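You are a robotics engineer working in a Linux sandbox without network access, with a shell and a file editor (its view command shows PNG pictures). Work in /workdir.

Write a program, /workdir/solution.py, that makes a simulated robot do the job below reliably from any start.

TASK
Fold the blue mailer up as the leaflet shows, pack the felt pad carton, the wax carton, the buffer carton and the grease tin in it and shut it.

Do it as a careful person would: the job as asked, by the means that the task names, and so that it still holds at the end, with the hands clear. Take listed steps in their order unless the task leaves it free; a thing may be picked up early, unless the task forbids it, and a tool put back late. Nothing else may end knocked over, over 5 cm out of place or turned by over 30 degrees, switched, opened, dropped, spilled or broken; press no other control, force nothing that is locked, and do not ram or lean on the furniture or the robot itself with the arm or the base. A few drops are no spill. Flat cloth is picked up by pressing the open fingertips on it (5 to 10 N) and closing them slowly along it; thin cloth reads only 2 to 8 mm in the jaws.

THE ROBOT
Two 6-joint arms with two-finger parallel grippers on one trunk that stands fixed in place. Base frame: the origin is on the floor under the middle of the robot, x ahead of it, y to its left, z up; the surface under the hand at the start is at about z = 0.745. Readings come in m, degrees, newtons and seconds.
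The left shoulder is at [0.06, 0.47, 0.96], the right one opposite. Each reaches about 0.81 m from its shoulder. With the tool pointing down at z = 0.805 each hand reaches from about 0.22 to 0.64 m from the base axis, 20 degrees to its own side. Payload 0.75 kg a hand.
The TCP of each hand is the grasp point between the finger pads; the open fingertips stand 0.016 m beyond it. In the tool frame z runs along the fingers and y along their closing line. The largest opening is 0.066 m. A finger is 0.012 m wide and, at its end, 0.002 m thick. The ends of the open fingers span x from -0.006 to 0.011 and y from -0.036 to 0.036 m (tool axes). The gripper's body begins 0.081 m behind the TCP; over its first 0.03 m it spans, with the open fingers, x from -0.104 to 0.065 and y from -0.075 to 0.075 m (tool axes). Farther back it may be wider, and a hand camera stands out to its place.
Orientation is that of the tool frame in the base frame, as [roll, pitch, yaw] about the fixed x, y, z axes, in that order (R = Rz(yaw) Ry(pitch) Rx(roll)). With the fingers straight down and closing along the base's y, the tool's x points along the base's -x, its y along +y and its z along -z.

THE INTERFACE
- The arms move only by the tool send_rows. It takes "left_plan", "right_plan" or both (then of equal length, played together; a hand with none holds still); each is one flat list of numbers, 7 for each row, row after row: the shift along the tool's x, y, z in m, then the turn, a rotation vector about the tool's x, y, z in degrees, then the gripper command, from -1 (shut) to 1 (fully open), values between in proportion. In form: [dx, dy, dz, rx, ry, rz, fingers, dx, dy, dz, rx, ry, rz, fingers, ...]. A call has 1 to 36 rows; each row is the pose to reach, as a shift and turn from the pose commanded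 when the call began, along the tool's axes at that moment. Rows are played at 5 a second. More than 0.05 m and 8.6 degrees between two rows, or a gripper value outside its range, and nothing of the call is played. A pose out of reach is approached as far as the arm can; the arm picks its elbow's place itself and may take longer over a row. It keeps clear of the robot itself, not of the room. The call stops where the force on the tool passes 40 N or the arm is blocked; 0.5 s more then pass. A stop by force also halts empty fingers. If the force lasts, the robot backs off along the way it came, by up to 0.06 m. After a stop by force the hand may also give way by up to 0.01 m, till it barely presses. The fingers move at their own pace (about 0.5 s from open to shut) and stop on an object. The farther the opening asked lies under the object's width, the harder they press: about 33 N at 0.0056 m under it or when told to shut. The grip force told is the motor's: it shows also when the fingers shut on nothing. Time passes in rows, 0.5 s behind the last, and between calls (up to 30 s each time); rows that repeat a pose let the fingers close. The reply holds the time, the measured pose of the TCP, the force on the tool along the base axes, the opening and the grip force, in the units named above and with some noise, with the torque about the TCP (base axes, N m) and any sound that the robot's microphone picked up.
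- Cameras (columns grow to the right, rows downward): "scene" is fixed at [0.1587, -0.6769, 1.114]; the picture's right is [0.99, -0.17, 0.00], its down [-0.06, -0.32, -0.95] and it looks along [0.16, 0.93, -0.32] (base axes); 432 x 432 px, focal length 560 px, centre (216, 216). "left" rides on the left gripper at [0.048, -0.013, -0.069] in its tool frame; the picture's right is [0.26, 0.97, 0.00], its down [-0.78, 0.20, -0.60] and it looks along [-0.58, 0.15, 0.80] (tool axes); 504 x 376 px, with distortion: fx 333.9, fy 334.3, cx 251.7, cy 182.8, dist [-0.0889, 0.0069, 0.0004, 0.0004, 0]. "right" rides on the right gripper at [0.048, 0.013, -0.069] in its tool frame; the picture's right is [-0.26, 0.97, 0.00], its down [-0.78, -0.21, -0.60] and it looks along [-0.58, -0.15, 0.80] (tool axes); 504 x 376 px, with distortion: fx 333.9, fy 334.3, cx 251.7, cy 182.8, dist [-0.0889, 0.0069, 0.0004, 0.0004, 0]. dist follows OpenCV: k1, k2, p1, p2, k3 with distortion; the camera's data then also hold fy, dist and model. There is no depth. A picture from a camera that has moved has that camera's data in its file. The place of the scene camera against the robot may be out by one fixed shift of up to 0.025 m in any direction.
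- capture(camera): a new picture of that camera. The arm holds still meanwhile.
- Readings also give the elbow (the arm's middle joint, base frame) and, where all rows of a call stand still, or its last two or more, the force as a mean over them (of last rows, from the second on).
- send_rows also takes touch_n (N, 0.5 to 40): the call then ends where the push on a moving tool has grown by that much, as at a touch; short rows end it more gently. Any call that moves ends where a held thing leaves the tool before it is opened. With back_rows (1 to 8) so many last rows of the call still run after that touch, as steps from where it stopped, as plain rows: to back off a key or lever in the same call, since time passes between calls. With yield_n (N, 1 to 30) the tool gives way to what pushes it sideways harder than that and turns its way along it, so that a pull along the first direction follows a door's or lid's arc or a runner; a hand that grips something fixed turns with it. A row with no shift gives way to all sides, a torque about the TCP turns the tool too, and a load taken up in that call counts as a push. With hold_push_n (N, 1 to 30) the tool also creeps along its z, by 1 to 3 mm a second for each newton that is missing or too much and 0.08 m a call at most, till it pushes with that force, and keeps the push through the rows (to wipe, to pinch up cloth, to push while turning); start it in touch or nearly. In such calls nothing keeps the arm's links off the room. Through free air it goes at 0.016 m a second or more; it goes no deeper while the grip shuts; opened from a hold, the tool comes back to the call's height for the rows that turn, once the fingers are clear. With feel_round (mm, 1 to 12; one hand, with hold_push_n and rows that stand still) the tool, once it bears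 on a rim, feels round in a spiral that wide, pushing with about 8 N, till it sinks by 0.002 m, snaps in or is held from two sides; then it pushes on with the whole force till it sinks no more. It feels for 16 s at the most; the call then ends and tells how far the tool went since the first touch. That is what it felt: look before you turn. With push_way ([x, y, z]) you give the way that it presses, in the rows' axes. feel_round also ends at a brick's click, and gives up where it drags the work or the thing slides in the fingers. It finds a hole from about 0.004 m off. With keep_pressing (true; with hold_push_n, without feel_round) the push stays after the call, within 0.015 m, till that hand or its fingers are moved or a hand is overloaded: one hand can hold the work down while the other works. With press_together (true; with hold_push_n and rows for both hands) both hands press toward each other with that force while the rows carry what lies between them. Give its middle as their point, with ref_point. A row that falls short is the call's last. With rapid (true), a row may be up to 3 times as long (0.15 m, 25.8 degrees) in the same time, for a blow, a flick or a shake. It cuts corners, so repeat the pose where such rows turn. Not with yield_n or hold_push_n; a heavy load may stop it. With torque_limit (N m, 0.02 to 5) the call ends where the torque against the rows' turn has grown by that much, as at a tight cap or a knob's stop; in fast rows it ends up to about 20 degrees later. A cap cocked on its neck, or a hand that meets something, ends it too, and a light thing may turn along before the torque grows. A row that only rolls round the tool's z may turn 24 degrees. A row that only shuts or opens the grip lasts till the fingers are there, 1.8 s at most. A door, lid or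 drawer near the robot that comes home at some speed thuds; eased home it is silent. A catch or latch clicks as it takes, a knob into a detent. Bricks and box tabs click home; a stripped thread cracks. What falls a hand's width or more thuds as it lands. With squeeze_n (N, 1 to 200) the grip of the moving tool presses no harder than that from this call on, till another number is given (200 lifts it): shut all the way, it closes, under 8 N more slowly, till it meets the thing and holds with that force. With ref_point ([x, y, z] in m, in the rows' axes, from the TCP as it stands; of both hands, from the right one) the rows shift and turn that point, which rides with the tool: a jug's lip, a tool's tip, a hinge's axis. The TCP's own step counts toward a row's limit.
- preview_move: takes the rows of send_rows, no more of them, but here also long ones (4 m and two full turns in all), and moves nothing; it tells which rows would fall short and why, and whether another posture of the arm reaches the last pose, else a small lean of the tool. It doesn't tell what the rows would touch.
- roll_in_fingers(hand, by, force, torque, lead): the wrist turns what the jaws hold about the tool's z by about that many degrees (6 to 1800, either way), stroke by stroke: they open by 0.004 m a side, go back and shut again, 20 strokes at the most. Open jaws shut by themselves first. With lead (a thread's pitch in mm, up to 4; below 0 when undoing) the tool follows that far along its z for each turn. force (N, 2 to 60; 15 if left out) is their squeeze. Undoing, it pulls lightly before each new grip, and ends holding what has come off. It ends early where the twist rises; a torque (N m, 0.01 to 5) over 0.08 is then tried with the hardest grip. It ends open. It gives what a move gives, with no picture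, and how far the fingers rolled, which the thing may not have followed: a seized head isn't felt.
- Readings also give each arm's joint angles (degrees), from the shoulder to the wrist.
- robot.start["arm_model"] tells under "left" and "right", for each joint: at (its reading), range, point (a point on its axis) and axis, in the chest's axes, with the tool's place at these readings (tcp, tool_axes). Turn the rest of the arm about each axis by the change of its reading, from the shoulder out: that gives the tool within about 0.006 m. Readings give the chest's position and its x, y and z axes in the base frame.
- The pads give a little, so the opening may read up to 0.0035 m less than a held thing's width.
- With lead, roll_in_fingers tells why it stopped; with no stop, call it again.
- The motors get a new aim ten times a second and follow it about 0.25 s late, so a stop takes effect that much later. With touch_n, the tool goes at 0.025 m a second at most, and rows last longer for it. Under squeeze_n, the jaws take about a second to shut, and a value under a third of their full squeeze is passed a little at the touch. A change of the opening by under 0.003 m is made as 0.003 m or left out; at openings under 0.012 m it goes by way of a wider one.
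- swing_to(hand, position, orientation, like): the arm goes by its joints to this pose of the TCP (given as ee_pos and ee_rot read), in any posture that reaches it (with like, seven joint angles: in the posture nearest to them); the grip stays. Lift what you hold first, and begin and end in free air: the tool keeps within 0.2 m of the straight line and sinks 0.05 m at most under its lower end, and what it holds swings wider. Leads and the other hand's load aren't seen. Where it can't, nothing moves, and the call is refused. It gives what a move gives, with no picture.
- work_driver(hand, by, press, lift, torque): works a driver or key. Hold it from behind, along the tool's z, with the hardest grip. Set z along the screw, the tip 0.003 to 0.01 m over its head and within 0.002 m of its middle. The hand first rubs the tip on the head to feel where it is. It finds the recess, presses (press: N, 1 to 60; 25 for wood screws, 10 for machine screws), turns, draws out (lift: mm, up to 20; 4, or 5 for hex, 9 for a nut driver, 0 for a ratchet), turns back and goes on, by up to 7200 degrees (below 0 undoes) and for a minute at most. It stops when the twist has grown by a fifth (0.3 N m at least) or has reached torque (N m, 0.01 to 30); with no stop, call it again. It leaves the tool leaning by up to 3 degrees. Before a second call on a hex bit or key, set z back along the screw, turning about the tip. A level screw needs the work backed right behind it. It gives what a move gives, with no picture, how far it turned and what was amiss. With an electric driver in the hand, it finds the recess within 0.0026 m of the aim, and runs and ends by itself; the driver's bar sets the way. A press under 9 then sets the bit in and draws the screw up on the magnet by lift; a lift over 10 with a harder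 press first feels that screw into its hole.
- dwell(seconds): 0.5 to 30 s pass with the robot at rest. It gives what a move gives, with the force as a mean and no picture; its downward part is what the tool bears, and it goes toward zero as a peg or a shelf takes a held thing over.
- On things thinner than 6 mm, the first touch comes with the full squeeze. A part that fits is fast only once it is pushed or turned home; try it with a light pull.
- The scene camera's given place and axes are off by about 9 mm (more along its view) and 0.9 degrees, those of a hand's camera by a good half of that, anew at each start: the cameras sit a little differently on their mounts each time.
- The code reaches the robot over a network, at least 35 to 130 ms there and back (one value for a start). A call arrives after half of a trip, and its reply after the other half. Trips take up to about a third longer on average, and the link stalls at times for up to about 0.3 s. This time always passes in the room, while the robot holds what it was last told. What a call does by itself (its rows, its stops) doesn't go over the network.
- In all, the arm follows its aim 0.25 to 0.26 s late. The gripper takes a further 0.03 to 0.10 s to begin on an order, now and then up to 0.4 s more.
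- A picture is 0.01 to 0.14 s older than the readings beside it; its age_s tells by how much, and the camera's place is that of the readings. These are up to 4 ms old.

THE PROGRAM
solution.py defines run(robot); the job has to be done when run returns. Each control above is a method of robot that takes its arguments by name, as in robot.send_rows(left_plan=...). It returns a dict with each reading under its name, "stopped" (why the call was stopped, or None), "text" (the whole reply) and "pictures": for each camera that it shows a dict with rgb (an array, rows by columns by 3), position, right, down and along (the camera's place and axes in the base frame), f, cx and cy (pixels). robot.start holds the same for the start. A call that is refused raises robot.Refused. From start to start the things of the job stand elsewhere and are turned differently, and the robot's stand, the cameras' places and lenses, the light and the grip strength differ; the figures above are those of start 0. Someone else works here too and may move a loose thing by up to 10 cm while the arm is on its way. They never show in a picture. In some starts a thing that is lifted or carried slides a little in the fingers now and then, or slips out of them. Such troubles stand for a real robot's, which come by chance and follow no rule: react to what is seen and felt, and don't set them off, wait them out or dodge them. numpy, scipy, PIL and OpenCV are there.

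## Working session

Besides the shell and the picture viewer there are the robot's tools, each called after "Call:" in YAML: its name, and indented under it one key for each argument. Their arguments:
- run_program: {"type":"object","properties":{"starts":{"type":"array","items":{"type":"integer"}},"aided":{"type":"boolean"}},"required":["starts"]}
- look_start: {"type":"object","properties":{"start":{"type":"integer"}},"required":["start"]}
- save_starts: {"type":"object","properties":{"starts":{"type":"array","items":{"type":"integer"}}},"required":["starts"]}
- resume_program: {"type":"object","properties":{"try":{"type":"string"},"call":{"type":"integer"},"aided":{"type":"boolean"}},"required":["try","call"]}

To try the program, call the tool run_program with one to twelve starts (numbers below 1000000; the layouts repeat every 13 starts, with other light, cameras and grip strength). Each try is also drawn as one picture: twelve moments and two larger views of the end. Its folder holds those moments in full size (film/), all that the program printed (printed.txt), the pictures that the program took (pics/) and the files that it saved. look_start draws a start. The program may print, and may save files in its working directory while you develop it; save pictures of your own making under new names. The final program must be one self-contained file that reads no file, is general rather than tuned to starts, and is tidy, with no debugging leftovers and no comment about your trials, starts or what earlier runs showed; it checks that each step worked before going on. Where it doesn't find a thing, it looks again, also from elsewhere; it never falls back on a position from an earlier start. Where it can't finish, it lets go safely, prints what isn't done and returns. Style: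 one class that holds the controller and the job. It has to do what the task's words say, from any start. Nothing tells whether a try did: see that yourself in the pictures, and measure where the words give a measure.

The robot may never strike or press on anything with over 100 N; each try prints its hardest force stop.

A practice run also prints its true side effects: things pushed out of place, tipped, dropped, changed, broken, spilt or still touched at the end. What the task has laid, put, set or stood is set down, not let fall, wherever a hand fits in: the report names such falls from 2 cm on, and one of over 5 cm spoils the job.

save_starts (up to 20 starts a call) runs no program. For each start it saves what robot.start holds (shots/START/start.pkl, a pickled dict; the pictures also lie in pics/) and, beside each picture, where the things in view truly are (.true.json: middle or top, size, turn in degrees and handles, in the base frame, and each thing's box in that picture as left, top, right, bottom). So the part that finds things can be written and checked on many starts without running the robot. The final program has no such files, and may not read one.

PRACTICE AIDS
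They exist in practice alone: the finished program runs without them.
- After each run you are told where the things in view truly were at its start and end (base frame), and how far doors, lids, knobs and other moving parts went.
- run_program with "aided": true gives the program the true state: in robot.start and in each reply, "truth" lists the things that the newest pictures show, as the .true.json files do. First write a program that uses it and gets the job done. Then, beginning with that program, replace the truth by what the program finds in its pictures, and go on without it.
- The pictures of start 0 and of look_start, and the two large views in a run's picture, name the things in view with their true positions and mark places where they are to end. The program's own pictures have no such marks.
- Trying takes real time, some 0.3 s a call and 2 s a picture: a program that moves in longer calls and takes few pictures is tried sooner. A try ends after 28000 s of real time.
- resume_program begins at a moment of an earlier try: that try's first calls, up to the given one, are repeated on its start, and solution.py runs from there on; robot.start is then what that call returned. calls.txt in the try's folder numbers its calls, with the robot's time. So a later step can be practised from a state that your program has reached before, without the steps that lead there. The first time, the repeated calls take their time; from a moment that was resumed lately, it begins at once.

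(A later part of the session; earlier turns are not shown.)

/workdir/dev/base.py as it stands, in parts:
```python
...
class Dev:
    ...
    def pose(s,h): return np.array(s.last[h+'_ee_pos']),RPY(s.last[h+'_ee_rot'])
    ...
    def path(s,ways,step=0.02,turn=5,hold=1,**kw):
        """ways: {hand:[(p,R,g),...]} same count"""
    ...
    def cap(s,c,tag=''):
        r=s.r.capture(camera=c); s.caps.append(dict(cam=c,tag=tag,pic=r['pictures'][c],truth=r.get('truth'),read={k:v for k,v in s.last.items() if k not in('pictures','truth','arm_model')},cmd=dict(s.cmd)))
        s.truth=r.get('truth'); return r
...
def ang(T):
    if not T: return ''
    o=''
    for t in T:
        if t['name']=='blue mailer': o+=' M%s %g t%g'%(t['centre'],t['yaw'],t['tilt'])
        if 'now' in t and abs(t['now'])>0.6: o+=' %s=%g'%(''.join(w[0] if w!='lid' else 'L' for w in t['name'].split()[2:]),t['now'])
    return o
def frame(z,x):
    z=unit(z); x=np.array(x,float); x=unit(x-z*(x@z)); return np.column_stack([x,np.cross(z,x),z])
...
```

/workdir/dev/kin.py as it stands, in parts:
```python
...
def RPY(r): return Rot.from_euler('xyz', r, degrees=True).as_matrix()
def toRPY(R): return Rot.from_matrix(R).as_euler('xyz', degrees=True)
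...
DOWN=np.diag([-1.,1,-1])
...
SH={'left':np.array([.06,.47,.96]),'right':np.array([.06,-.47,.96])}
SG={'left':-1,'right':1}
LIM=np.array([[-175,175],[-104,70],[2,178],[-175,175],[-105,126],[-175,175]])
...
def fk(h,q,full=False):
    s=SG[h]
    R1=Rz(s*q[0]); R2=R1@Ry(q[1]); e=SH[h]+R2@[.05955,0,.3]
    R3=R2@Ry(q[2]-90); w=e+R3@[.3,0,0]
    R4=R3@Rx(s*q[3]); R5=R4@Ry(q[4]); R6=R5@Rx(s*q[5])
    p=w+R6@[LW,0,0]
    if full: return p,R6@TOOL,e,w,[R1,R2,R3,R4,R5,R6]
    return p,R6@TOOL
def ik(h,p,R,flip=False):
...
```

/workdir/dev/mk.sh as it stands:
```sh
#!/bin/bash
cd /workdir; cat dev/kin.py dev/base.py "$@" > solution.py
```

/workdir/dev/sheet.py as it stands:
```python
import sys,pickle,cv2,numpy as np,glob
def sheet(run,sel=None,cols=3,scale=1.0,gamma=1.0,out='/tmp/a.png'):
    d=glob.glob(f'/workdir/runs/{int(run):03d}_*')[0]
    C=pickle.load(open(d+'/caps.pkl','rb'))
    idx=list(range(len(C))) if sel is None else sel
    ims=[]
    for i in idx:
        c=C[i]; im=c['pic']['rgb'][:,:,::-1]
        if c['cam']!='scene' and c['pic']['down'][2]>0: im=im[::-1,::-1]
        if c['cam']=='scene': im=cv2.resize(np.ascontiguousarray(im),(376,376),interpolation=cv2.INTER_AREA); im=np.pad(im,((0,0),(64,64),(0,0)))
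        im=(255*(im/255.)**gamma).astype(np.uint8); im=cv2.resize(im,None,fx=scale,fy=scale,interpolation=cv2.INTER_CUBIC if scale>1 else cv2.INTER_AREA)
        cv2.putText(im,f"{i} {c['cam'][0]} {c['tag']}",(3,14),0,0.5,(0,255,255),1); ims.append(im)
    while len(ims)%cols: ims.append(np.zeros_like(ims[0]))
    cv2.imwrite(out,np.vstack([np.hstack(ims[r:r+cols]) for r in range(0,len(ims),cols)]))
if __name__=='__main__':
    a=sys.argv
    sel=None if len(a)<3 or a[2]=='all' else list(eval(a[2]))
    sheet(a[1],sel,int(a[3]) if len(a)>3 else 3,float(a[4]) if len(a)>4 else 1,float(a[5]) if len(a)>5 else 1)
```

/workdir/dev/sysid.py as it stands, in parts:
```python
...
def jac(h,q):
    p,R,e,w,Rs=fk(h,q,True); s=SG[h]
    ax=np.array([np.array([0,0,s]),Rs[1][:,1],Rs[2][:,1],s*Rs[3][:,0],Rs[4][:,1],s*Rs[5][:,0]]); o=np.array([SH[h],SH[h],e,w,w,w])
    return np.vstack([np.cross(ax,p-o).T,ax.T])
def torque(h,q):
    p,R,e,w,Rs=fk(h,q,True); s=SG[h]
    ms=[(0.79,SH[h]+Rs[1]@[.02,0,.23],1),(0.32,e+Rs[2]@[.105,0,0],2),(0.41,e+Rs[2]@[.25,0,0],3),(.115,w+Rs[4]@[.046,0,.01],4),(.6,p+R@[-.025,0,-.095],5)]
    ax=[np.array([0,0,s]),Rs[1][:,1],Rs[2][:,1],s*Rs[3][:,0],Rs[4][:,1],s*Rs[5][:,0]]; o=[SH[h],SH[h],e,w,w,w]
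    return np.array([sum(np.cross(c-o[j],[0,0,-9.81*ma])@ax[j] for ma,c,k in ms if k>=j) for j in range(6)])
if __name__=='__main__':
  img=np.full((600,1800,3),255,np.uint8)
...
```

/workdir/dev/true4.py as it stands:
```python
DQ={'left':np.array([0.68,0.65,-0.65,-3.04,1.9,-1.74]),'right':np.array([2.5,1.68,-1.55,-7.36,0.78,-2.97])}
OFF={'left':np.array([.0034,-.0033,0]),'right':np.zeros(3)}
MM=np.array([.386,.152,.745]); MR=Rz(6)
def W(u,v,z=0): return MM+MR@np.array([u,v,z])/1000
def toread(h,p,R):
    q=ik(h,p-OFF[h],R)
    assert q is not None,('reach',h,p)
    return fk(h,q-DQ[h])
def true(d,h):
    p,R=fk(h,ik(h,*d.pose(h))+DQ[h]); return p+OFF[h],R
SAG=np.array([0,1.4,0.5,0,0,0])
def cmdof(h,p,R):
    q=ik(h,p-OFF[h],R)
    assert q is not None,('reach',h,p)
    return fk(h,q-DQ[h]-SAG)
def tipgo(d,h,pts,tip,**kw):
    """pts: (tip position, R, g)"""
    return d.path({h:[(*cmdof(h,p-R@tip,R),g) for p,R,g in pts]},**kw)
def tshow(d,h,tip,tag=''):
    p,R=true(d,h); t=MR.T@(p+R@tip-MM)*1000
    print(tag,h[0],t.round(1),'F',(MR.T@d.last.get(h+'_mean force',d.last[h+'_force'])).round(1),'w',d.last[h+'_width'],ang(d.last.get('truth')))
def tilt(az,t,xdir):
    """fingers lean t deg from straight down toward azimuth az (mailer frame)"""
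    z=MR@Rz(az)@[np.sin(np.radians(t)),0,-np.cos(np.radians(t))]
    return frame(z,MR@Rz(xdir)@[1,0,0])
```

```bash
cd /workdir; python3 - <<'EOF'
import sys,pickle; sys.path.insert(0,'/workdir/dev')
from sysid import *
L=pickle.load(open('/workdir/runs/005_start4/log.pkl','rb'))
for h,idx in (('left',range(11,18)),('right',range(3,7))):
  for i in idx:
    cmd,r=L[i]
    p=np.array(r[h+'_ee_pos']);R=RPY(r[h+'_ee_rot']); q=ik(h,p,R); qc=ik(h,*cmd[h]); J=jac(h,q); F=np.array(r[h+'_mean force'])
    print(h[0],i,'e',qc-q,'JtF',J[:3].T@F,'M',r[h+'_moment'],'q',q.round(1))
L=pickle.load(open('/workdir/runs/006_start4/log.pkl','rb')); h='left'
# force reading as a function of joint errors
A=[];B=[]
for cmd,r in L:
    p=np.array(r[h+'_ee_pos']);R=RPY(r[h+'_ee_rot']); q=ik(h,p,R); qc=ik(h,*cmd[h]); J=jac(h,q); A.append(np.r_[qc-q,torque(h,q)[1:5],1]); B.append(J[:3].T@np.array(r[h+'_mean force']))
A=np.array(A);B=np.array(B)
for j in range(6):
    x=np.linalg.lstsq(A,B[:,j],rcond=None)[0]; print(j,x,(A@x-B[:,j]).std())
EOF
```

```text
l 11 e [-0.15 -0.14 -0.17  0.21  0.01 -0.45] JtF [ 0.1  -0.92 -0.07  0.08  0.47 -0.  ] M [-0.07, 0.12, -0.06] q [ -9.9  22.2 134.   66.   44.1 -56.1]
l 12 e [-0.11 -0.18 -0.22  0.34 -0.11 -0.37] JtF [ 0.29 -0.84  0.15  0.04  0.59 -0.  ] M [-0.02, 0.08, -0.08] q [ -9.9  22.9 134.   66.4  43.9 -56.9]
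l 13 e [-0.05 -0.14 -0.32  0.21 -0.09 -0.25] JtF [ 0.23 -1.19  0.63 -0.11  0.88 -0.  ] M [0.1, 0.13, -0.03] q [-10.   23.5 134.   67.   43.7 -57.7]
l 14 e [ 0.92 -0.17 -0.3   0.72 -0.3  -0.1 ] JtF [-1.37 -2.17 -0.09 -0.14  0.41 -0.  ] M [0.14, 0.31, -0.16] q [ -9.9  23.5 134.   67.3  43.5 -57.7]
l 15 e [ 1.86 -0.2  -0.32  1.16 -0.46 -0.38] JtF [-3.2  -3.13 -0.27 -0.37 -0.02  0.  ] M [0.42, 0.53, -0.31] q [ -9.9  23.5 134.1  67.6  43.4 -57.2]
l 16 e [ 2.7  -0.05 -0.53  1.54 -0.37 -0.35] JtF [-4.44 -4.32  0.14 -0.65  0.09  0.  ] M [0.63, 0.76, -0.32] q [ -9.7  23.3 134.3  68.   43.  -57.1]
l 17 e [ 3.51  0.15 -0.81  1.72 -0.19 -0.34] JtF [-5.72 -5.26  0.93 -1.05  0.13  0.  ] M [0.82, 0.97, -0.4] q [ -9.6  23.1 134.6  68.6  42.4 -56.9]
r 3 e [ 0.12 -0.7  -0.92 -0.96 -0.28  1.17] JtF [ 0.72 -2.63  0.    0.03  0.59 -0.  ] M [-0.01, 0.06, 0.1] q [  54.6   55.8   69.1   67.9   15.6 -159.6]
r 4 e [ 0.13 -0.58 -0.99  0.36 -0.17 -0.22] JtF [ 0.44 -2.17  0.3  -0.01  0.54 -0.  ] M [0.0, 0.1, 0.1] q [  54.6   56.3   68.9   67.8   15.3 -159.4]
r 5 e [ 0.14 -0.57 -0.94  0.03 -0.27  0.02] JtF [ 0.52 -3.15 -0.38  0.06  0.49 -0.  ] M [-0.02, 0.08, 0.17] q [  54.6   57.    68.6   69.3   15.2 -160.9]
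r 6 e [ 0.11 -0.37 -0.64 -0.46 -0.21  0.44] JtF [ 0.39 -4.33 -1.03  0.12  0.43 -0.  ] M [0.05, 0.03, 0.1] q [  54.7   57.4   68.    71.    14.9 -162.6]
0 [-0.89  0.27 -0.27 -0.31 -0.18  0.11  0.07 -0.08 -0.47  0.04  0.01] 0.3481576982130243
1 [-0.03 -1.3  -1.64 -0.29 -0.37  0.03 -0.15  0.   -0.19 -0.41 -0.81] 0.2815702657647094
2 [ 0.48  1.07 -3.62 -0.14 -1.81 -0.08  0.02  0.78 -0.58 -0.77 -3.05] 0.5686080066187573
3 [-0.29  0.    0.27 -0.12  0.08 -0.18 -0.    0.04  0.19 -0.14  0.02] 0.18861550225826215
4 [ 0.23  1.26 -1.53 -0.14 -0.93 -0.07  0.11  0.42 -0.27 -0.38 -1.52] 0.31240871405720194
5 [ 0.  0. -0. -0.  0.  0.  0.  0.  0. -0. -0.] 7.969039446294673e-17
```

```bash
cd /workdir; cat > dev/ctl.py <<'EOF'
KP=np.radians(1)*np.array([92,265,227,37,37,15.])
FRIC=np.array([.22,.53,.43,.2,.15,.2])
SAGK=np.array([0,.145,.13,.75,.6,0])
def jac(h,q):
    p,R,e,w,Rs=fk(h,q,True); s=SG[h]
    ax=np.array([np.array([0,0,s]),Rs[1][:,1],Rs[2][:,1],s*Rs[3][:,0],Rs[4][:,1],s*Rs[5][:,0]]); o=np.array([SH[h],SH[h],e,w,w,w])
    return np.vstack([np.cross(ax,p-o).T,ax.T])
def torque(h,q):
    p,R,e,w,Rs=fk(h,q,True); s=SG[h]
    ms=[(0.79,SH[h]+Rs[1]@[.02,0,.23],1),(0.32,e+Rs[2]@[.105,0,0],2),(0.41,e+Rs[2]@[.25,0,0],3),(.115,w+Rs[4]@[.046,0,.01],4),(.6,p+R@[-.025,0,-.095],5)]
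    ax=[np.array([0,0,s]),Rs[1][:,1],Rs[2][:,1],s*Rs[3][:,0],Rs[4][:,1],s*Rs[5][:,0]]; o=[SH[h],SH[h],e,w,w,w]
    return np.array([sum(np.cross(c-o[j],[0,0,-9.81*ma])@ax[j] for ma,c,k in ms if k>=j) for j in range(6)])
T0=np.array([0.002,0,.016])
def tipof(side,g): return np.array([0.002,side*0.0165*(g+1),.016])
class Ctl:
    def __init__(s,d):
        s.d=d; s.des={}; s.sg={h:np.zeros(6) for h in SH}; s.F={h:np.zeros(3) for h in SH}; s.bias={h:np.zeros(6) for h in SH}
        for h in SH: s.des[h]=s.true(h)
    def qread(s,h): return ik(h,*s.d.pose(h))
    def true(s,h):
        p,R=fk(h,s.qread(h)+DQ[h]); return p+OFF[h],R
    def qof(s,h,p,R):
        q=ik(h,p-OFF[h],R)
        assert q is not None,('reach',h,p)
        assert np.all((q>LIM[:,0])&(q<LIM[:,1])),('limit',h,q)
        return q-DQ[h]
    def aim(s,h,q,F): return q-SAGK*torque(h,q)+FRIC*s.sg[h]+jac(h,q)[:3].T@F/KP+s.bias[h]
    def swing(s,h,p,R,tip=T0):
        p=p-R@tip; s.sg[h]=np.zeros(6); s.F[h]=np.zeros(3); s.d.swing(h,*fk(h,s.aim(h,s.qof(h,p,R),np.zeros(3)))); s.des[h]=(p,R)
    def move(s,ways,tips={},step=0.02,turn=5,hold=2,**kw):
        """ways {h:[(p|None,R|None,g|None,F|None)]}, p = tip"""
        d=s.d; rows={h:[] for h in ways}; cur={}; qp={}
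        for h in ways:
            t=tips.get(h,T0); cur[h]=(s.des[h][0]+s.des[h][1]@t,s.des[h][1],d.g[h],s.F[h]); qp[h]=s.qof(h,*s.des[h])
        for i in range(len(next(iter(ways.values())))):
            nx={}; m=1
            for h in ways:
                w=list(ways[h][i])+[None]*4; nx[h]=tuple(c if a is None else (np.array(a,float) if k!=2 else a) for k,(a,c) in enumerate(zip(w,cur[h])))
                m=max(m,int(np.ceil(np.linalg.norm(nx[h][0]-cur[h][0])/step-1e-6)),int(np.ceil(Rot.from_matrix(cur[h][1].T@nx[h][1]).magnitude()*57.3/turn-1e-6)))
            for h in ways:
                p0,R0,g0,F0=cur[h]; p,R,g,F=nx[h]; rv=Rot.from_matrix(R0.T@R).as_rotvec()
                for k in range(1,m+1):
                    a=k/m; Rk=R0@Rot.from_rotvec(rv*a).as_matrix(); pk=p0+(p-p0)*a-Rk@tips.get(h,T0); q=s.qof(h,pk,Rk)
                    s.sg[h]=np.clip(s.sg[h]+(q-qp[h])/.15,-1,1); qp[h]=q
                    rows[h].append((*fk(h,s.aim(h,q,F0+(F-F0)*a)),g0+(g-g0)*a))
                s.des[h]=(pk,Rk); s.F[h]=F
            cur=nx
        return d.path(rows,step=0.049,turn=8.5,hold=hold,**kw)
    def go(s,h,p=None,R=None,g=None,F=None,tip=T0,**kw): return s.move({h:[(p,R,g,F)]},{h:tip},**kw)
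    def settle(s,h,tol=0.0008,n=4):
        for k in range(n):
            p,R=s.true(h)
            if np.linalg.norm(p-s.des[h][0])<tol: break
            q=s.qof(h,*s.des[h]); qr=s.qread(h); e=q-qr; big=abs(e)>.06
            qc=ik(h,*s.d.cmd[h]); ns=np.where(big,np.sign(e),s.sg[h])
            s.bias[h]+=np.where(big&(ns*s.sg[h]>.5),e*.7,np.where(big&(ns*s.sg[h]<-.5),e*.7,0)); s.sg[h]=ns
            s.d.path({h:[(*fk(h,s.aim(h,q,s.F[h])),None)]},hold=1)
    def show(s,h,tip=T0,tag=''):
        d=s.d; p,R=s.true(h); t=MR.T@(p+R@tip-MM)*1000; e=MR.T@(p+R@tip-s.des[h][0]-s.des[h][1]@tip)*1000
        print(tag,h[0],t.round(1),'e',e.round(1),'F',(MR.T@d.last.get(h+'_mean force',d.last[h+'_force'])).round(0),'w',round(d.last[h+'_width']*1000,1),ang(d.last.get('truth')),[l for l in d.last['text'].split('\n') if 'sound' in l or 'click' in l] or '')
EOF
cat > dev/e5.py <<'EOF'
def exp(d):
    c=Ctl(d)
    Rr=tilt(70,42,-20)
    c.swing('left',W(0,250,200),DOWN)
    c.swing('right',W(0,-20,120),Rr)
    c.go('right',W(0,-20,20),g=-1); c.show('right')
    c.go('right',W(0,-20,2),F=[0,0,-10],step=.004); c.show('right')
    Rl=tilt(-90,25,180); s=np.sign(-Rl[2,1]); T=tipof(s,1); h='left'
    c.move({h:[(W(0,246,100),Rl,1),(W(0,246,10),Rl,1)]},{h:T}); c.show(h,T); c.settle(h); c.show(h,T)
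    c.go(h,W(0,246,1),tip=T,step=.003); c.show(h,T); c.settle(h); c.show(h,T)
    for v in (242,238,234):
        c.go(h,W(0,v,1),tip=T,step=.002); c.show(h,T,v)
    d.cap('left','push')
    for a in (1,2,4,7,10,15,20,30):
        c.go(h,W(0,103.4+130*np.cos(np.radians(a)),1+130*np.sin(np.radians(a))),tip=T,step=.003); c.show(h,T,a)
    d.cap('left','lift'); d.cap('scene'); c.show(h,T)
EOF
dev/mk.sh dev/true4.py dev/ctl.py dev/e5.py
```

```text
(no output)
```

Call:
run_program:
  starts: [4]
  aided: true

```text
start 4: the program ran to its end; ended at 36 s after 26 calls; force stops 0; side effects: spares box is still touched; picture: runs/007_start4/film.png
truly, at the start (base frame, m): blue mailer middle [0.386, 0.152, 0.746], turned -84.0 degrees; felt pad carton middle [0.424, -0.345, 0.763], turned -169.0 degrees; blue mailer inside top [0.389, 0.152, 0.748], turned -84.0 degrees; wax carton middle [0.411, -0.278, 0.763], turned -169.0 degrees; buffer carton middle [0.398, -0.213, 0.763], turned -169.0 degrees; grease tin middle [0.343, -0.153, 0.763], turned -169.0 degrees; blue mailer front wall middle [0.292, 0.143, 0.746], turned to 0.0 degrees (shut 90.0, open 0.0); blue mailer right front ear middle [0.306, 0.016, 0.746], turned to -0.0 degrees (shut 90.0, open 0.0); blue mailer right outer wall middle [0.399, 0.017, 0.746], turned to 0.0 degrees (shut 90.0, open 0.0); blue mailer right wall top middle [0.402, -0.019, 0.746], turned to 0.0 degrees (shut 90.0, open 0.0); blue mailer back wall middle [0.479, 0.161, 0.746], turned to -0.0 degrees (shut 90.0, open 0.0); spares board middle [0.405, -0.249, 0.749], turned -169.0 degrees; blue mailer right back ear middle [0.49, 0.034, 0.746], turned to 0.0 degrees (shut 90.0, open 0.0); blue mailer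 left front ear middle [0.281, 0.27, 0.746], turned to -0.0 degrees (shut 90.0, open 0.0); blue mailer right inner wall middle [0.406, -0.054, 0.746], turned to 0.0 degrees (shut 90.0, open 0.0); blue mailer left outer wall middle [0.372, 0.287, 0.746], turned to 0.0 degrees (shut 90.0, open 0.0)
truly, at the end (base frame, m): blue mailer middle [0.387, 0.154, 0.746], turned -85.0 degrees; felt pad carton middle [0.424, -0.345, 0.763], turned -169.0 degrees; blue mailer inside top [0.391, 0.154, 0.748], turned -85.0 degrees; wax carton middle [0.411, -0.278, 0.763], turned -169.0 degrees; buffer carton middle [0.398, -0.213, 0.763], turned -169.0 degrees; grease tin middle [0.343, -0.153, 0.763], turned -169.0 degrees; blue mailer left inner wall middle [0.367, 0.36, 0.747], turned to -0.1 degrees (shut 90.0, open 0.0); blue mailer left wall top middle [0.371, 0.325, 0.747], turned to -0.2 degrees (shut 90.0, open 0.0); blue mailer front wall middle [0.293, 0.145, 0.747], turned to 0.0 degrees (shut 90.0, open 0.0); blue mailer right outer wall middle [0.4, 0.018, 0.747], turned to 0.0 degrees (shut 90.0, open 0.0); blue mailer back wall middle [0.481, 0.163, 0.746], turned to 0.0 degrees (shut 90.0, open 0.0); blue mailer left outer wall middle [0.374, 0.289, 0.747], turned to 0.2 degrees (shut 90.0, open 0.0); blue mailer right front ear middle [0.307, 0.018, 0.747], turned to 0.0 degrees (shut 90.0, open 0.0); blue mailer right back ear middle [0.491, 0.036, 0.747], turned to 0.0 degrees (shut 90.0, open 0.0); blue mailer right wall top middle [0.403, -0.017, 0.747], turned to -0.0 degrees (shut 90.0, open 0.0); blue mailer left back ear middle [0.467, 0.29, 0.747], turned to 0.0 degrees (shut 90.0, open 0.0)
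truly, parts that move: blue mailer front wall turns from 90 (shut) to 0 (open) degrees: 0 at the start, 0 to 0 on the way, 0 at the end; blue mailer right front ear turns from 90 (shut) to 0 (open) degrees: -0 at the start, -0 to -0 on the way, 0 at the end; blue mailer right outer wall turns from 90 (shut) to 0 (open) degrees: 0 at the start, 0 to 0 on the way, 0 at the end; blue mailer right wall top turns from 90 (shut) to 0 (open) degrees: 0 at the start, 0 to 0 on the way, -0 at the end; blue mailer back wall turns from 90 (shut) to 0 (open) degrees: -0 at the start, -0 to -0 on the way, 0 at the end; blue mailer right back ear turns from 90 (shut) to 0 (open) degrees: 0 at the start, 0 to 0 on the way, 0 at the end; blue mailer left front ear turns from 90 (shut) to 0 (open) degrees: -0 at the start, -0 to -0 on the way, 0 at the end; blue mailer right inner wall turns from 90 (shut) to 0 (open) degrees: 0 at the start, 0 to 0 on the way, -0 at the end
 r [ -0.1 -21.   21. ] e [-0.1 -1.   1. ] F [-8. -8.  4.] w 0.0  M[0.386, 0.152, 0.746] -84 t0 
 r [ -1.8 -22.6   0.8] e [-1.8 -2.6 -1.2] F [-7. -8. 15.] w 0.0  M[0.386, 0.153, 0.746] -84 t0 
 l [ -0.4 248.1  10.4] e [-0.4  2.1  0.4] F [ 2. -1.  3.] w 66.0  M[0.386, 0.153, 0.746] -84 t0 
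 l [-2.000e-01  2.465e+02  9.500e+00] e [-0.2  0.5 -0.5] F [1. 1. 2.] w 66.0  M[0.386, 0.154, 0.746] -84 t0 
 l [-1.500e+00  2.445e+02 -1.000e-01] e [-1.5 -1.5 -1.1] F [2. 0. 5.] w 65.9  M[0.386, 0.154, 0.746] -84 t0 
 l [2.000e-01 2.463e+02 1.700e+00] e [0.2 0.3 0.7] F [-2.  0. -5.] w 66.0  M[0.386, 0.154, 0.746] -84 t0 
242 l [  2.7 241.6   1.9] e [ 2.7 -0.4  0.9] F [-0.  1. -2.] w 66.0  M[0.386, 0.154, 0.746] -84 t0 
238 l [  1.2 238.6   2. ] e [1.2 0.6 1. ] F [-3.  2. -0.] w 66.0  M[0.386, 0.154, 0.746] -84 t0 
234 l [  2.4 238.3   2. ] e [2.4 4.3 1. ] F [-5.  6.  4.] w 66.0  M[0.387, 0.154, 0.746] -85 t0 
1 l [  2.4 238.2   2.4] e [ 2.4  4.8 -0.9] F [-1.  5. -4.] w 66.0  M[0.387, 0.154, 0.746] -85 t0 
2 l [  2.5 238.    5.1] e [ 2.5  4.6 -0.5] F [ 0.  4. -6.] w 66.0  M[0.387, 0.154, 0.746] -85 t0 liw=0.7 lwt=0.7 
4 l [  2.4 237.8   9.6] e [ 2.4  4.8 -0.4] F [-1.  5. -6.] w 66.0  M[0.387, 0.154, 0.746] -85 t0 liw=1.4 lwt=1.6 low=1.7 
7 l [  2.6 237.3  16.3] e [ 2.6  4.9 -0.5] F [ 1.  4. -6.] w 66.0  M[0.387, 0.154, 0.746] -85 t0 liw=2.9 lwt=3.1 low=3.1 
10 l [  2.6 236.1  23.7] e [2.6 4.7 0.1] F [-0.  4. -6.] w 66.0  M[0.387, 0.154, 0.746] -85 t0 liw=4.2 lwt=4.5 low=4.9 
15 l [  2.6 233.1  34.4] e [ 2.6  4.1 -0.3] F [-0.  3. -5.] w 66.0  M[0.387, 0.154, 0.746] -85 t0 liw=7.4 lwt=7.6 low=6.6 
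20 l [-2.000e-01  2.251e+02  4.560e+01] e [-0.2 -0.5  0.2] F [-0.  1. -6.] w 66.0  M[0.387, 0.154, 0.746] -85 t0 
30 l [ -1.2 216.1  65.7] e [-1.2  0.1 -0.3] F [-0.  1. -6.] w 66.0  M[0.387, 0.154, 0.746] -85 t0 
 l [ -1.2 216.1  65.7] e [-1.2  0.1 -0.3] F [-0.  1. -6.] w 66.0  M[0.387, 0.154, 0.746] -85 t0
```

```bash
cd /workdir; cat > dev/e6.py <<'EOF'
def exp(d):
    np.set_printoptions(suppress=True)
    c=Ctl(d)
    Rr=tilt(70,42,-20)
    c.swing('left',W(-100,120,200),DOWN)
    c.swing('right',W(25,-75,120),Rr)
    c.go('right',W(25,-75,20),g=-1)
    c.go('right',W(25,-75,2),F=[0,0,-12],step=.004); c.show('right')
    Rl=frame(MR@[.35,-.35,-1],MR@[0,-1,0]); Rl=frame(Rl[:,2],np.cross([0,0,1],MR@[1,0,0])); print(Rl.round(2))
    Rl=tilt(0,20,-90); h='left'; T=T0
    c.move({h:[(W(-133,65,100),Rl,-1),(W(-133,65,10),Rl,-1)]},{h:T}); c.settle(h)
    c.go(h,W(-133,65,1),tip=T,step=.003); c.settle(h); c.show(h,T)
    d.cap('scene')
    def arc(a,r): return W(-61.5-r*np.cos(np.radians(a)),65,1.5+r*np.sin(np.radians(a)))
    c.go(h,arc(0,60),step=.002); c.show(h,T)
    for a in (5,10,20,30,40,50,60):
        c.go(h,arc(a,61),step=.003); c.show(h,T,a)
    c.go(h,arc(60,90),step=.01); c.show(h,T,'off')
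    c.go(h,hold=20); c.show(h,T,'off')
    d.cap('scene')
    c.move({h:[(W(-145,65,60),),(W(-145,65,8),)]})
    for A in (70,90,110,130,150):
        c.move({h:[(arc(a,45),) for a in range(10,A+1,10)]},step=.005); c.show(h,T,A)
        c.move({h:[(arc(a,45),) for a in range(A,9,-10)]},step=.005); c.show(h,T,'back')
        c.go(h,hold=20); c.show(h,T,'later')
    d.cap('scene')
EOF
dev/mk.sh dev/true4.py dev/ctl.py dev/e6.py
```

```text
(no output)
```

Call:
run_program:
  starts: [4]
  aided: true

```text
start 4: the program crashed; ended at 9 s after 4 calls; force stops 0; side effects: spares box is still touched; picture: runs/008_start4/film.png
truly, at the start (base frame, m): blue mailer middle [0.386, 0.152, 0.746], turned -84.0 degrees; felt pad carton middle [0.424, -0.345, 0.763], turned -169.0 degrees; blue mailer inside top [0.389, 0.152, 0.748], turned -84.0 degrees; wax carton middle [0.411, -0.278, 0.763], turned -169.0 degrees; buffer carton middle [0.398, -0.213, 0.763], turned -169.0 degrees; grease tin middle [0.343, -0.153, 0.763], turned -169.0 degrees; blue mailer front wall middle [0.292, 0.143, 0.746], turned to 0.0 degrees (shut 90.0, open 0.0); blue mailer right front ear middle [0.306, 0.016, 0.746], turned to -0.0 degrees (shut 90.0, open 0.0); blue mailer right outer wall middle [0.399, 0.017, 0.746], turned to 0.0 degrees (shut 90.0, open 0.0); blue mailer right wall top middle [0.402, -0.019, 0.746], turned to 0.0 degrees (shut 90.0, open 0.0); blue mailer back wall middle [0.479, 0.161, 0.746], turned to -0.0 degrees (shut 90.0, open 0.0); spares board middle [0.405, -0.249, 0.749], turned -169.0 degrees; blue mailer right back ear middle [0.49, 0.034, 0.746], turned to 0.0 degrees (shut 90.0, open 0.0); blue mailer left front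 ear middle [0.281, 0.27, 0.746], turned to -0.0 degrees (shut 90.0, open 0.0); blue mailer right inner wall middle [0.406, -0.054, 0.746], turned to 0.0 degrees (shut 90.0, open 0.0); blue mailer left outer wall middle [0.372, 0.287, 0.746], turned to 0.0 degrees (shut 90.0, open 0.0)
truly, at the end (base frame, m): blue mailer middle [0.386, 0.153, 0.746], turned -84.0 degrees; felt pad carton middle [0.424, -0.345, 0.763], turned -169.0 degrees; blue mailer inside top [0.39, 0.154, 0.748], turned -84.0 degrees; wax carton middle [0.411, -0.278, 0.763], turned -169.0 degrees; buffer carton middle [0.398, -0.213, 0.763], turned -169.0 degrees; grease tin middle [0.343, -0.153, 0.763], turned -169.0 degrees; blue mailer right outer wall middle [0.399, 0.018, 0.747], turned to 0.0 degrees (shut 90.0, open 0.0); blue mailer right back ear middle [0.491, 0.035, 0.747], turned to 0.0 degrees (shut 90.0, open 0.0); blue mailer right wall top middle [0.403, -0.018, 0.747], turned to -0.0 degrees (shut 90.0, open 0.0); blue mailer back wall middle [0.48, 0.162, 0.746], turned to 0.0 degrees (shut 90.0, open 0.0); blue mailer right front ear middle [0.306, 0.017, 0.747], turned to 0.0 degrees (shut 90.0, open 0.0); blue mailer right inner wall middle [0.406, -0.053, 0.747], turned to -0.0 degrees (shut 90.0, open 0.0); blue mailer front wall middle [0.293, 0.144, 0.747], turned to 0.0 degrees (shut 90.0, open 0.0); blue mailer right lid wing middle [0.584, 0.056, 0.747], turned to 0.0 degrees (shut 90.0, open 0.0); blue mailer lid middle [0.572, 0.171, 0.747], turned to -0.0 degrees (shut 90.0, open 0.0); blue mailer left front ear middle [0.282, 0.271, 0.747], turned to 0.0 degrees (shut 90.0, open 0.0)
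truly, parts that move: blue mailer front wall turns from 90 (shut) to 0 (open) degrees: 0 at the start, 0 to 0 on the way, 0 at the end; blue mailer right front ear turns from 90 (shut) to 0 (open) degrees: -0 at the start, -0 to -0 on the way, 0 at the end; blue mailer right outer wall turns from 90 (shut) to 0 (open) degrees: 0 at the start, 0 to 0 on the way, 0 at the end; blue mailer right wall top turns from 90 (shut) to 0 (open) degrees: 0 at the start, 0 to 0 on the way, -0 at the end; blue mailer back wall turns from 90 (shut) to 0 (open) degrees: -0 at the start, -0 to -0 on the way, 0 at the end; blue mailer right back ear turns from 90 (shut) to 0 (open) degrees: 0 at the start, 0 to 0 on the way, 0 at the end; blue mailer left front ear turns from 90 (shut) to 0 (open) degrees: -0 at the start, -0 to -0 on the way, 0 at the end; blue mailer right inner wall turns from 90 (shut) to 0 (open) degrees: 0 at the start, 0 to 0 on the way, -0 at the end
 r [ 22.6 -76.9  -0. ] e [-2.4 -1.9 -2. ] F [-7. -6. 15.] w 0.0  M[0.386, 0.153, 0.746] -84 t0 
[[ 0.    0.94  0.34]
 [ 0.96  0.1  -0.28]
 [-0.3   0.33 -0.9 ]]
Traceback (most recent call last):
  File "solution.py", line 97, in run
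    try: exp(d)
         ~~~^^^
  File "solution.py", line 194, in exp
    c.move({h:[(W(-133,65,100),Rl,-1),(W(-133,65,10),Rl,-1)]},{h:T}); c.settle(h)
    ~~~~~~^^^^^^^^^^^^^^^^^^^^^^^^^^^^^^^^^^^^^^^^^^^^^^^^^^^^^^^^^^
  File "solution.py", line 166, in move
    a=k/m; Rk=R0@Rot.from_rotvec(rv*a).as_matrix(); pk=p0+(p-p0)*a-Rk@tips.get(h,T0); q=s.qof(h,pk,Rk)
                                                                                        ~~~~~^^^^^^^^^
  File "solution.py", line 148, in qof
    assert np.all((q>LIM[:,0])&(q<LIM[:,1])),('limit',h,q)
           ~~~~~~^^^^^^^^^^^^^^^^^^^^^^^^^^^
AssertionError: ('limit', 'left', array([ 66.6307368 ,   1.49947162, 131.43837905, -26.73193453,
        43.53730641, 176.72802067]))
```

```bash
cd /workdir; cat > dev/dry.py <<'EOF'
import sys,pickle,runpy,os,io,contextlib; sys.path.insert(0,'/workdir/dev')
from kin import *
class Fake:
    class Refused(Exception): pass
    def __init__(s,n):
        s.start=pickle.load(open(f'/workdir/shots/{n}/start.pkl','rb')); s.s=dict(s.start); s.c={h:[np.array(s.s[h+'_ee_pos']),RPY(s.s[h+'_ee_rot'])] for h in SH}; s.trace=[]; s.g={h:1 for h in SH}
    def rep(s):
        for h in SH: s.s[h+'_ee_pos']=list(s.c[h][0]); s.s[h+'_ee_rot']=list(toRPY(s.c[h][1])); s.s[h+'_width']=(s.g[h]+1)*.033
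        return dict(s.s)
    def swing_to(s,hand,position,orientation,like=None): s.c[hand]=[np.array(position),RPY(orientation)]; return s.rep()
    def send_rows(s,left_plan=None,right_plan=None,**k):
        for h,pl in (('left',left_plan),('right',right_plan)):
            if pl is None: continue
            a=np.array(pl).reshape(-1,7); assert len(a)<=36; d=np.diff(np.vstack([np.zeros(7),a]),axis=0); assert np.linalg.norm(d[:,:3],axis=1).max()<=.05
            p,R=s.c[h]; s.c[h]=[p+R@a[-1,:3],R@Rot.from_rotvec(a[-1,3:6],degrees=True).as_matrix()]; s.g[h]=a[-1,6]
        return s.rep()
    def capture(s,camera): return s.rep()
    def dwell(s,seconds): return s.rep()
if __name__=='__main__':
    os.chdir('/tmp')
    with contextlib.redirect_stdout(io.StringIO()): runpy.run_path('/workdir/solution.py')['run'](Fake(int(sys.argv[1])))
    print('dry ok')
EOF
sed -i "s/Rl=tilt(0,20,-90)/Rl=tilt(0,20,90)/; /Rl=frame(MR/d" dev/e6.py; dev/mk.sh dev/true4.py dev/ctl.py dev/e6.py; python3 dev/dry.py 4
```

```text
dry ok
```

Call:
run_program:
  starts: [4]
  aided: true

```text
start 4: the program ran to its end; ended at 120 s after 43 calls; force stops 0; side effects: spares box is still touched; picture: runs/009_start4/film.png
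truly, at the start (base frame, m): blue mailer middle [0.386, 0.152, 0.746], turned -84.0 degrees; felt pad carton middle [0.424, -0.345, 0.763], turned -169.0 degrees; blue mailer inside top [0.389, 0.152, 0.748], turned -84.0 degrees; wax carton middle [0.411, -0.278, 0.763], turned -169.0 degrees; buffer carton middle [0.398, -0.213, 0.763], turned -169.0 degrees; grease tin middle [0.343, -0.153, 0.763], turned -169.0 degrees; blue mailer front wall middle [0.292, 0.143, 0.746], turned to 0.0 degrees (shut 90.0, open 0.0); blue mailer right front ear middle [0.306, 0.016, 0.746], turned to -0.0 degrees (shut 90.0, open 0.0); blue mailer right outer wall middle [0.399, 0.017, 0.746], turned to 0.0 degrees (shut 90.0, open 0.0); blue mailer right wall top middle [0.402, -0.019, 0.746], turned to 0.0 degrees (shut 90.0, open 0.0); blue mailer back wall middle [0.479, 0.161, 0.746], turned to -0.0 degrees (shut 90.0, open 0.0); spares board middle [0.405, -0.249, 0.749], turned -169.0 degrees; blue mailer right back ear middle [0.49, 0.034, 0.746], turned to 0.0 degrees (shut 90.0, open 0.0); blue mailer left front ear middle [0.281, 0.27, 0.746], turned to -0.0 degrees (shut 90.0, open 0.0); blue mailer right inner wall middle [0.406, -0.054, 0.746], turned to 0.0 degrees (shut 90.0, open 0.0); blue mailer left outer wall middle [0.372, 0.287, 0.746], turned to 0.0 degrees (shut 90.0, open 0.0)
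truly, at the end (base frame, m): blue mailer middle [0.387, 0.154, 0.746], turned -84.0 degrees; felt pad carton middle [0.424, -0.345, 0.763], turned -169.0 degrees; blue mailer inside top [0.391, 0.155, 0.748], turned -84.0 degrees; wax carton middle [0.411, -0.278, 0.763], turned -169.0 degrees; buffer carton middle [0.398, -0.213, 0.763], turned -169.0 degrees; grease tin middle [0.343, -0.153, 0.763], turned -169.0 degrees; blue mailer right outer wall middle [0.4, 0.019, 0.746], turned to 0.0 degrees (shut 90.0, open 0.0); blue mailer front wall middle [0.293, 0.145, 0.747], turned to 0.0 degrees (shut 90.0, open 0.0); blue mailer right back ear middle [0.492, 0.037, 0.747], turned to 0.0 degrees (shut 90.0, open 0.0); blue mailer right wall top middle [0.404, -0.017, 0.747], turned to -0.0 degrees (shut 90.0, open 0.0); blue mailer left front ear middle [0.282, 0.272, 0.747], turned to -0.0 degrees (shut 90.0, open 0.0); blue mailer back wall middle [0.48, 0.164, 0.746], turned to 0.0 degrees (shut 90.0, open 0.0); blue mailer right front ear middle [0.307, 0.018, 0.747], turned to 0.0 degrees (shut 90.0, open 0.0); blue mailer right inner wall middle [0.407, -0.052, 0.747], turned to 0.0 degrees (shut 90.0, open 0.0); blue mailer left outer wall middle [0.373, 0.29, 0.747], turned to -0.0 degrees (shut 90.0, open 0.0); blue mailer right lid wing middle [0.585, 0.057, 0.747], turned to 0.0 degrees (shut 90.0, open 0.0)
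truly, parts that move: blue mailer front wall turns from 90 (shut) to 0 (open) degrees: 0 at the start, 0 to 0 on the way, 0 at the end; blue mailer right front ear turns from 90 (shut) to 0 (open) degrees: -0 at the start, -0 to -0 on the way, 0 at the end; blue mailer right outer wall turns from 90 (shut) to 0 (open) degrees: 0 at the start, 0 to 0 on the way, 0 at the end; blue mailer right wall top turns from 90 (shut) to 0 (open) degrees: 0 at the start, 0 to 0 on the way, -0 at the end; blue mailer back wall turns from 90 (shut) to 0 (open) degrees: -0 at the start, -0 to -0 on the way, 0 at the end; blue mailer right back ear turns from 90 (shut) to 0 (open) degrees: 0 at the start, 0 to 0 on the way, 0 at the end; blue mailer left front ear turns from 90 (shut) to 0 (open) degrees: -0 at the start, -0 to -0 on the way, -0 at the end; blue mailer right inner wall turns from 90 (shut) to 0 (open) degrees: 0 at the start, 0 to 0 on the way, 0 at the end
86, 0.153, 0.746] -84 t0 
5 l [-120.2   58.5   34. ] e [ 2.1 -6.5 27.2] F [ 1.  1. -5.] w 0.0  M[0.386, 0.153, 0.746] -84 t0 
10 l [-116.6   54.5   40.8] e [  5.  -10.5  28.8] F [ 0.  1. -5.] w 0.0  M[0.386, 0.153, 0.746] -84 t0 
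20 l [-110.5   47.1   52.6] e [  8.4 -17.9  30.2] F [-0.  1. -5.] w 0.0  M[0.386, 0.153, 0.746] -84 t0 
30 l [-102.1   38.9   64.1] e [ 12.2 -26.1  32.1] F [-1.  1. -6.] w 0.0  M[0.386, 0.153, 0.746] -84 t0 
40 l [-93.9  32.9  75.2] e [ 14.4 -32.1  34.5] F [-1.  0. -5.] w 0.0  M[0.386, 0.153, 0.746] -84 t0 
50 l [-84.7  29.1  84.3] e [ 16.  -35.9  36.1] F [-1.  0. -5.] w 0.0  M[0.386, 0.154, 0.746] -84 t0 
60 l [-71.9  25.8  92.3] e [ 20.1 -39.2  38. ] F [-1.  1. -5.] w 0.0  M[0.386, 0.154, 0.746] -84 t0 
off l [-75.2  20.3 119.2] e [ 31.3 -44.7  39.8] F [ 1.  1. -5.] w 0.0  M[0.386, 0.154, 0.746] -84 t0 
off l [-74.9  19.3 120.3] e [ 31.6 -45.7  40.9] F [ 1.  0. -4.] w 0.0  M[0.386, 0.154, 0.746] -84 t0 
70 l [-63.6  30.3  79.2] e [ 13.2 -34.7  35.4] F [-1.  0. -5.] w 0.0  M[0.386, 0.154, 0.746] -84 t0 
back l [-106.6   54.7   40.9] e [ -0.8 -10.3  31.6] F [ 1. -1.  3.] w 0.0  M[0.386, 0.154, 0.746] -84 t0 
later l [-106.9   55.5   40. ] e [-1.1 -9.5 30.6] F [ 1. -1.  2.] w 0.0  M[0.386, 0.154, 0.746] -84 t0 
90 l [-46.9  30.2  84.1] e [ 14.6 -34.8  37.6] F [-4.  6.  2.] w 0.0  M[0.387, 0.154, 0.746] -84 t0 
back l [-106.6   54.4   41.8] e [ -0.8 -10.6  32.5] F [ 1. -1.  3.] w 0.0  M[0.387, 0.154, 0.746] -84 t0 
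later l [-107.2   55.5   40.6] e [-1.4 -9.5 31.3] F [ 0. -1.  3.] w 0.0  M[0.387, 0.154, 0.746] -84 t0 
110 l [-34.   30.2  81.8] e [ 12.1 -34.8  38. ] F [-4.  6.  2.] w 0.0  M[0.387, 0.154, 0.746] -84 t0 
back l [-106.5   54.9   40. ] e [ -0.7 -10.1  30.7] F [ 1. -1.  4.] w 0.0  M[0.387, 0.154, 0.746] -84 t0 
later l [-107.6   55.8   38.5] e [-1.8 -9.2 29.2] F [ 1. -2.  3.] w 0.0  M[0.387, 0.154, 0.746] -84 t0 
130 l [-24.2  31.4  73. ] e [  8.4 -33.6  37. ] F [-5.  6.  2.] w 0.0  M[0.387, 0.154, 0.746] -84 t0 
back l [-107.1   55.3   40.1] e [-1.3 -9.7 30.8] F [ 1. -1.  3.] w 0.0  M[0.387, 0.154, 0.746] -84 t0 
later l [-107.6   55.9   39.5] e [-1.8 -9.1 30.2] F [ 0. -0.  3.] w 0.0  M[0.387, 0.154, 0.746] -84 t0 
150 l [-20.   33.3  59.1] e [  2.6 -31.7  35.1] F [-4.  5.  2.] w 0.0  M[0.387, 0.154, 0.746] -84 t0 
back l [-106.5   54.9   40.7] e [ -0.7 -10.1  31.4] F [ 1. -2.  3.] w 0.0  M[0.387, 0.154, 0.746] -84 t0 
later l [-107.2   55.6   40. ] e [-1.4 -9.4 30.7] F [ 1. -1.  4.] w 0.0  M[0.387, 0.154, 0.746] -84 t0
```

```bash
cd /workdir; head -4 runs/009_start4/printed.txt; python3 - <<'EOF'
import pickle
L=pickle.load(open('runs/009_start4/log.pkl','rb'))
for i,(c,r) in enumerate(L[:12]):
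    t=[l for l in r['text'].split('\n') if not l.startswith(('left_','right_','chest','time_s'))]
    print(i,r['time_s'],r['left_joint angles'],r['left_elbow'],t)
EOF
python3 dev/sheet.py 9 all 3 1.3
```

```text
 r [ 22.1 -77.1   0.1] e [-2.9 -2.1 -1.9] F [-7. -6. 17.] w 0.0  M[0.386, 0.153, 0.746] -84 t0 
 l [-133.3   66.    29.2] e [-0.3  1.  28.2] F [ 1. -1.  3.] w 0.0  M[0.386, 0.153, 0.746] -84 t0 
 l [-123.3   61.4   29. ] e [-1.8 -3.6 27.5] F [-3.  6.  3.] w 0.0  M[0.386, 0.153, 0.746] -84 t0 
5 l [-120.2   58.5   34. ] e [ 2.1 -6.5 27.2] F [ 1.  1. -5.] w 0.0  M[0.386, 0.153, 0.746] -84 t0 
0 6.6 [43.7, -8.4, 0.0, 119.1, 2.8, 68.0, 46.1] [0.071, 0.459, 1.2651] ["right joints allow a turn about the tool's z of: [320.0, -20.0]"]
1 8.6 [43.7, -8.4, 0.0, 119.1, 2.8, 68.0, 46.1] [0.0712, 0.4599, 1.2651] ["right joints allow a turn about the tool's z of: [330.0, -20.0]"]
2 13.7 [67.3, 14.9, 0.0, 133.4, -35.1, 30.2, 18.4] [0.1121, 0.346, 1.235] ["left hand out of reach, approached as far as the arm can: row 23 (row 23: the arm would meet the robot's body; short by 0.02 m and 0.0 degrees)", "left joints allow a turn about the tool's z of: [0.0, -140.0]"]
3 14.5 [67.3, 15.0, 0.0, 133.4, -35.1, 30.2, 18.5] [0.112, 0.3451, 1.234] ["left hand out of reach, approached as far as the arm can: row 1 (row 1: the arm would meet the robot's body; short by 0.014 m and 0.0 degrees)", "left joints allow a turn about the tool's z of: [0.0, -140.0]"]
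4 15.2 [67.3, 15.0, 0.0, 133.4, -35.1, 30.1, 18.5] [0.112, 0.3451, 1.234] ["left hand out of reach, approached as far as the arm can: row 1 (row 1: the arm would meet the robot's body; short by 0.014 m and 1.0 degrees)", "left joints allow a turn about the tool's z of: [0.0, -140.0]"]
5 16.0 [67.3, 15.0, 0.0, 133.5, -35.1, 30.1, 18.5] [0.112, 0.3451, 1.234] ["left hand out of reach, approached as far as the arm can: row 1 (row 1: the arm would meet the robot's body; short by 0.015 m and 1.0 degrees)", "left joints allow a turn about the tool's z of: [0.0, -140.0]"]
6 16.8 [67.3, 15.0, 0.0, 133.5, -35.1, 30.1, 18.5] [0.112, 0.3451, 1.234] ["left hand out of reach, approached as far as the arm can: row 1 (row 1: the arm would meet the robot's body; short by 0.015 m and 1.0 degrees)", "left joints allow a turn about the tool's z of: [0.0, -140.0]"]
7 17.5 [67.3, 15.0, 0.0, 133.5, -35.1, 30.1, 18.6] [0.112, 0.3451, 1.234] ["left hand out of reach, approached as far as the arm can: row 1 (row 1: the arm would meet the robot's body; short by 0.003 m and 0.0 degrees)", "left joints allow a turn about the tool's z of: [0.0, -140.0]"]
8 18.3 [67.3, 15.0, 0.0, 133.5, -35.1, 30.1, 18.6] [0.112, 0.3451, 1.234] ["left hand out of reach, approached as far as the arm can: row 1 (row 1: the arm would meet the robot's body; short by 0.012 m and 1.0 degrees)", "left joints allow a turn about the tool's z of: [0.0, -140.0]"]
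9 19.0 [67.3, 15.0, 0.0, 133.5, -35.1, 30.1, 18.6] [0.112, 0.3451, 1.234] ["left hand out of reach, approached as far as the arm can: row 1 (row 1: the arm would meet the robot's body; short by 0.012 m and 1.0 degrees)", "left joints allow a turn about the tool's z of: [0.0, -140.0]"]
10 19.8 [67.3, 15.0, 0.0, 133.5, -35.1, 30.1, 18.6] [0.112, 0.3451, 1.234] ["left hand out of reach, approached as far as the arm can: row 1 (row 1: the arm would meet the robot's body; short by 0.013 m and 2.0 degrees)", "left joints allow a turn about the tool's z of: [0.0, -140.0]"]
11 20.6 [67.3, 15.0, 0.0, 133.5, -35.1, 30.1, 18.6] [0.112, 0.3451, 1.234] ["left hand out of reach, approached as far as the arm can: row 1 (row 1: the arm would meet the robot's body; short by 0.014 m and 2.0 degrees)", "left joints allow a turn about the tool's z of: [0.0, -140.0]"]
```

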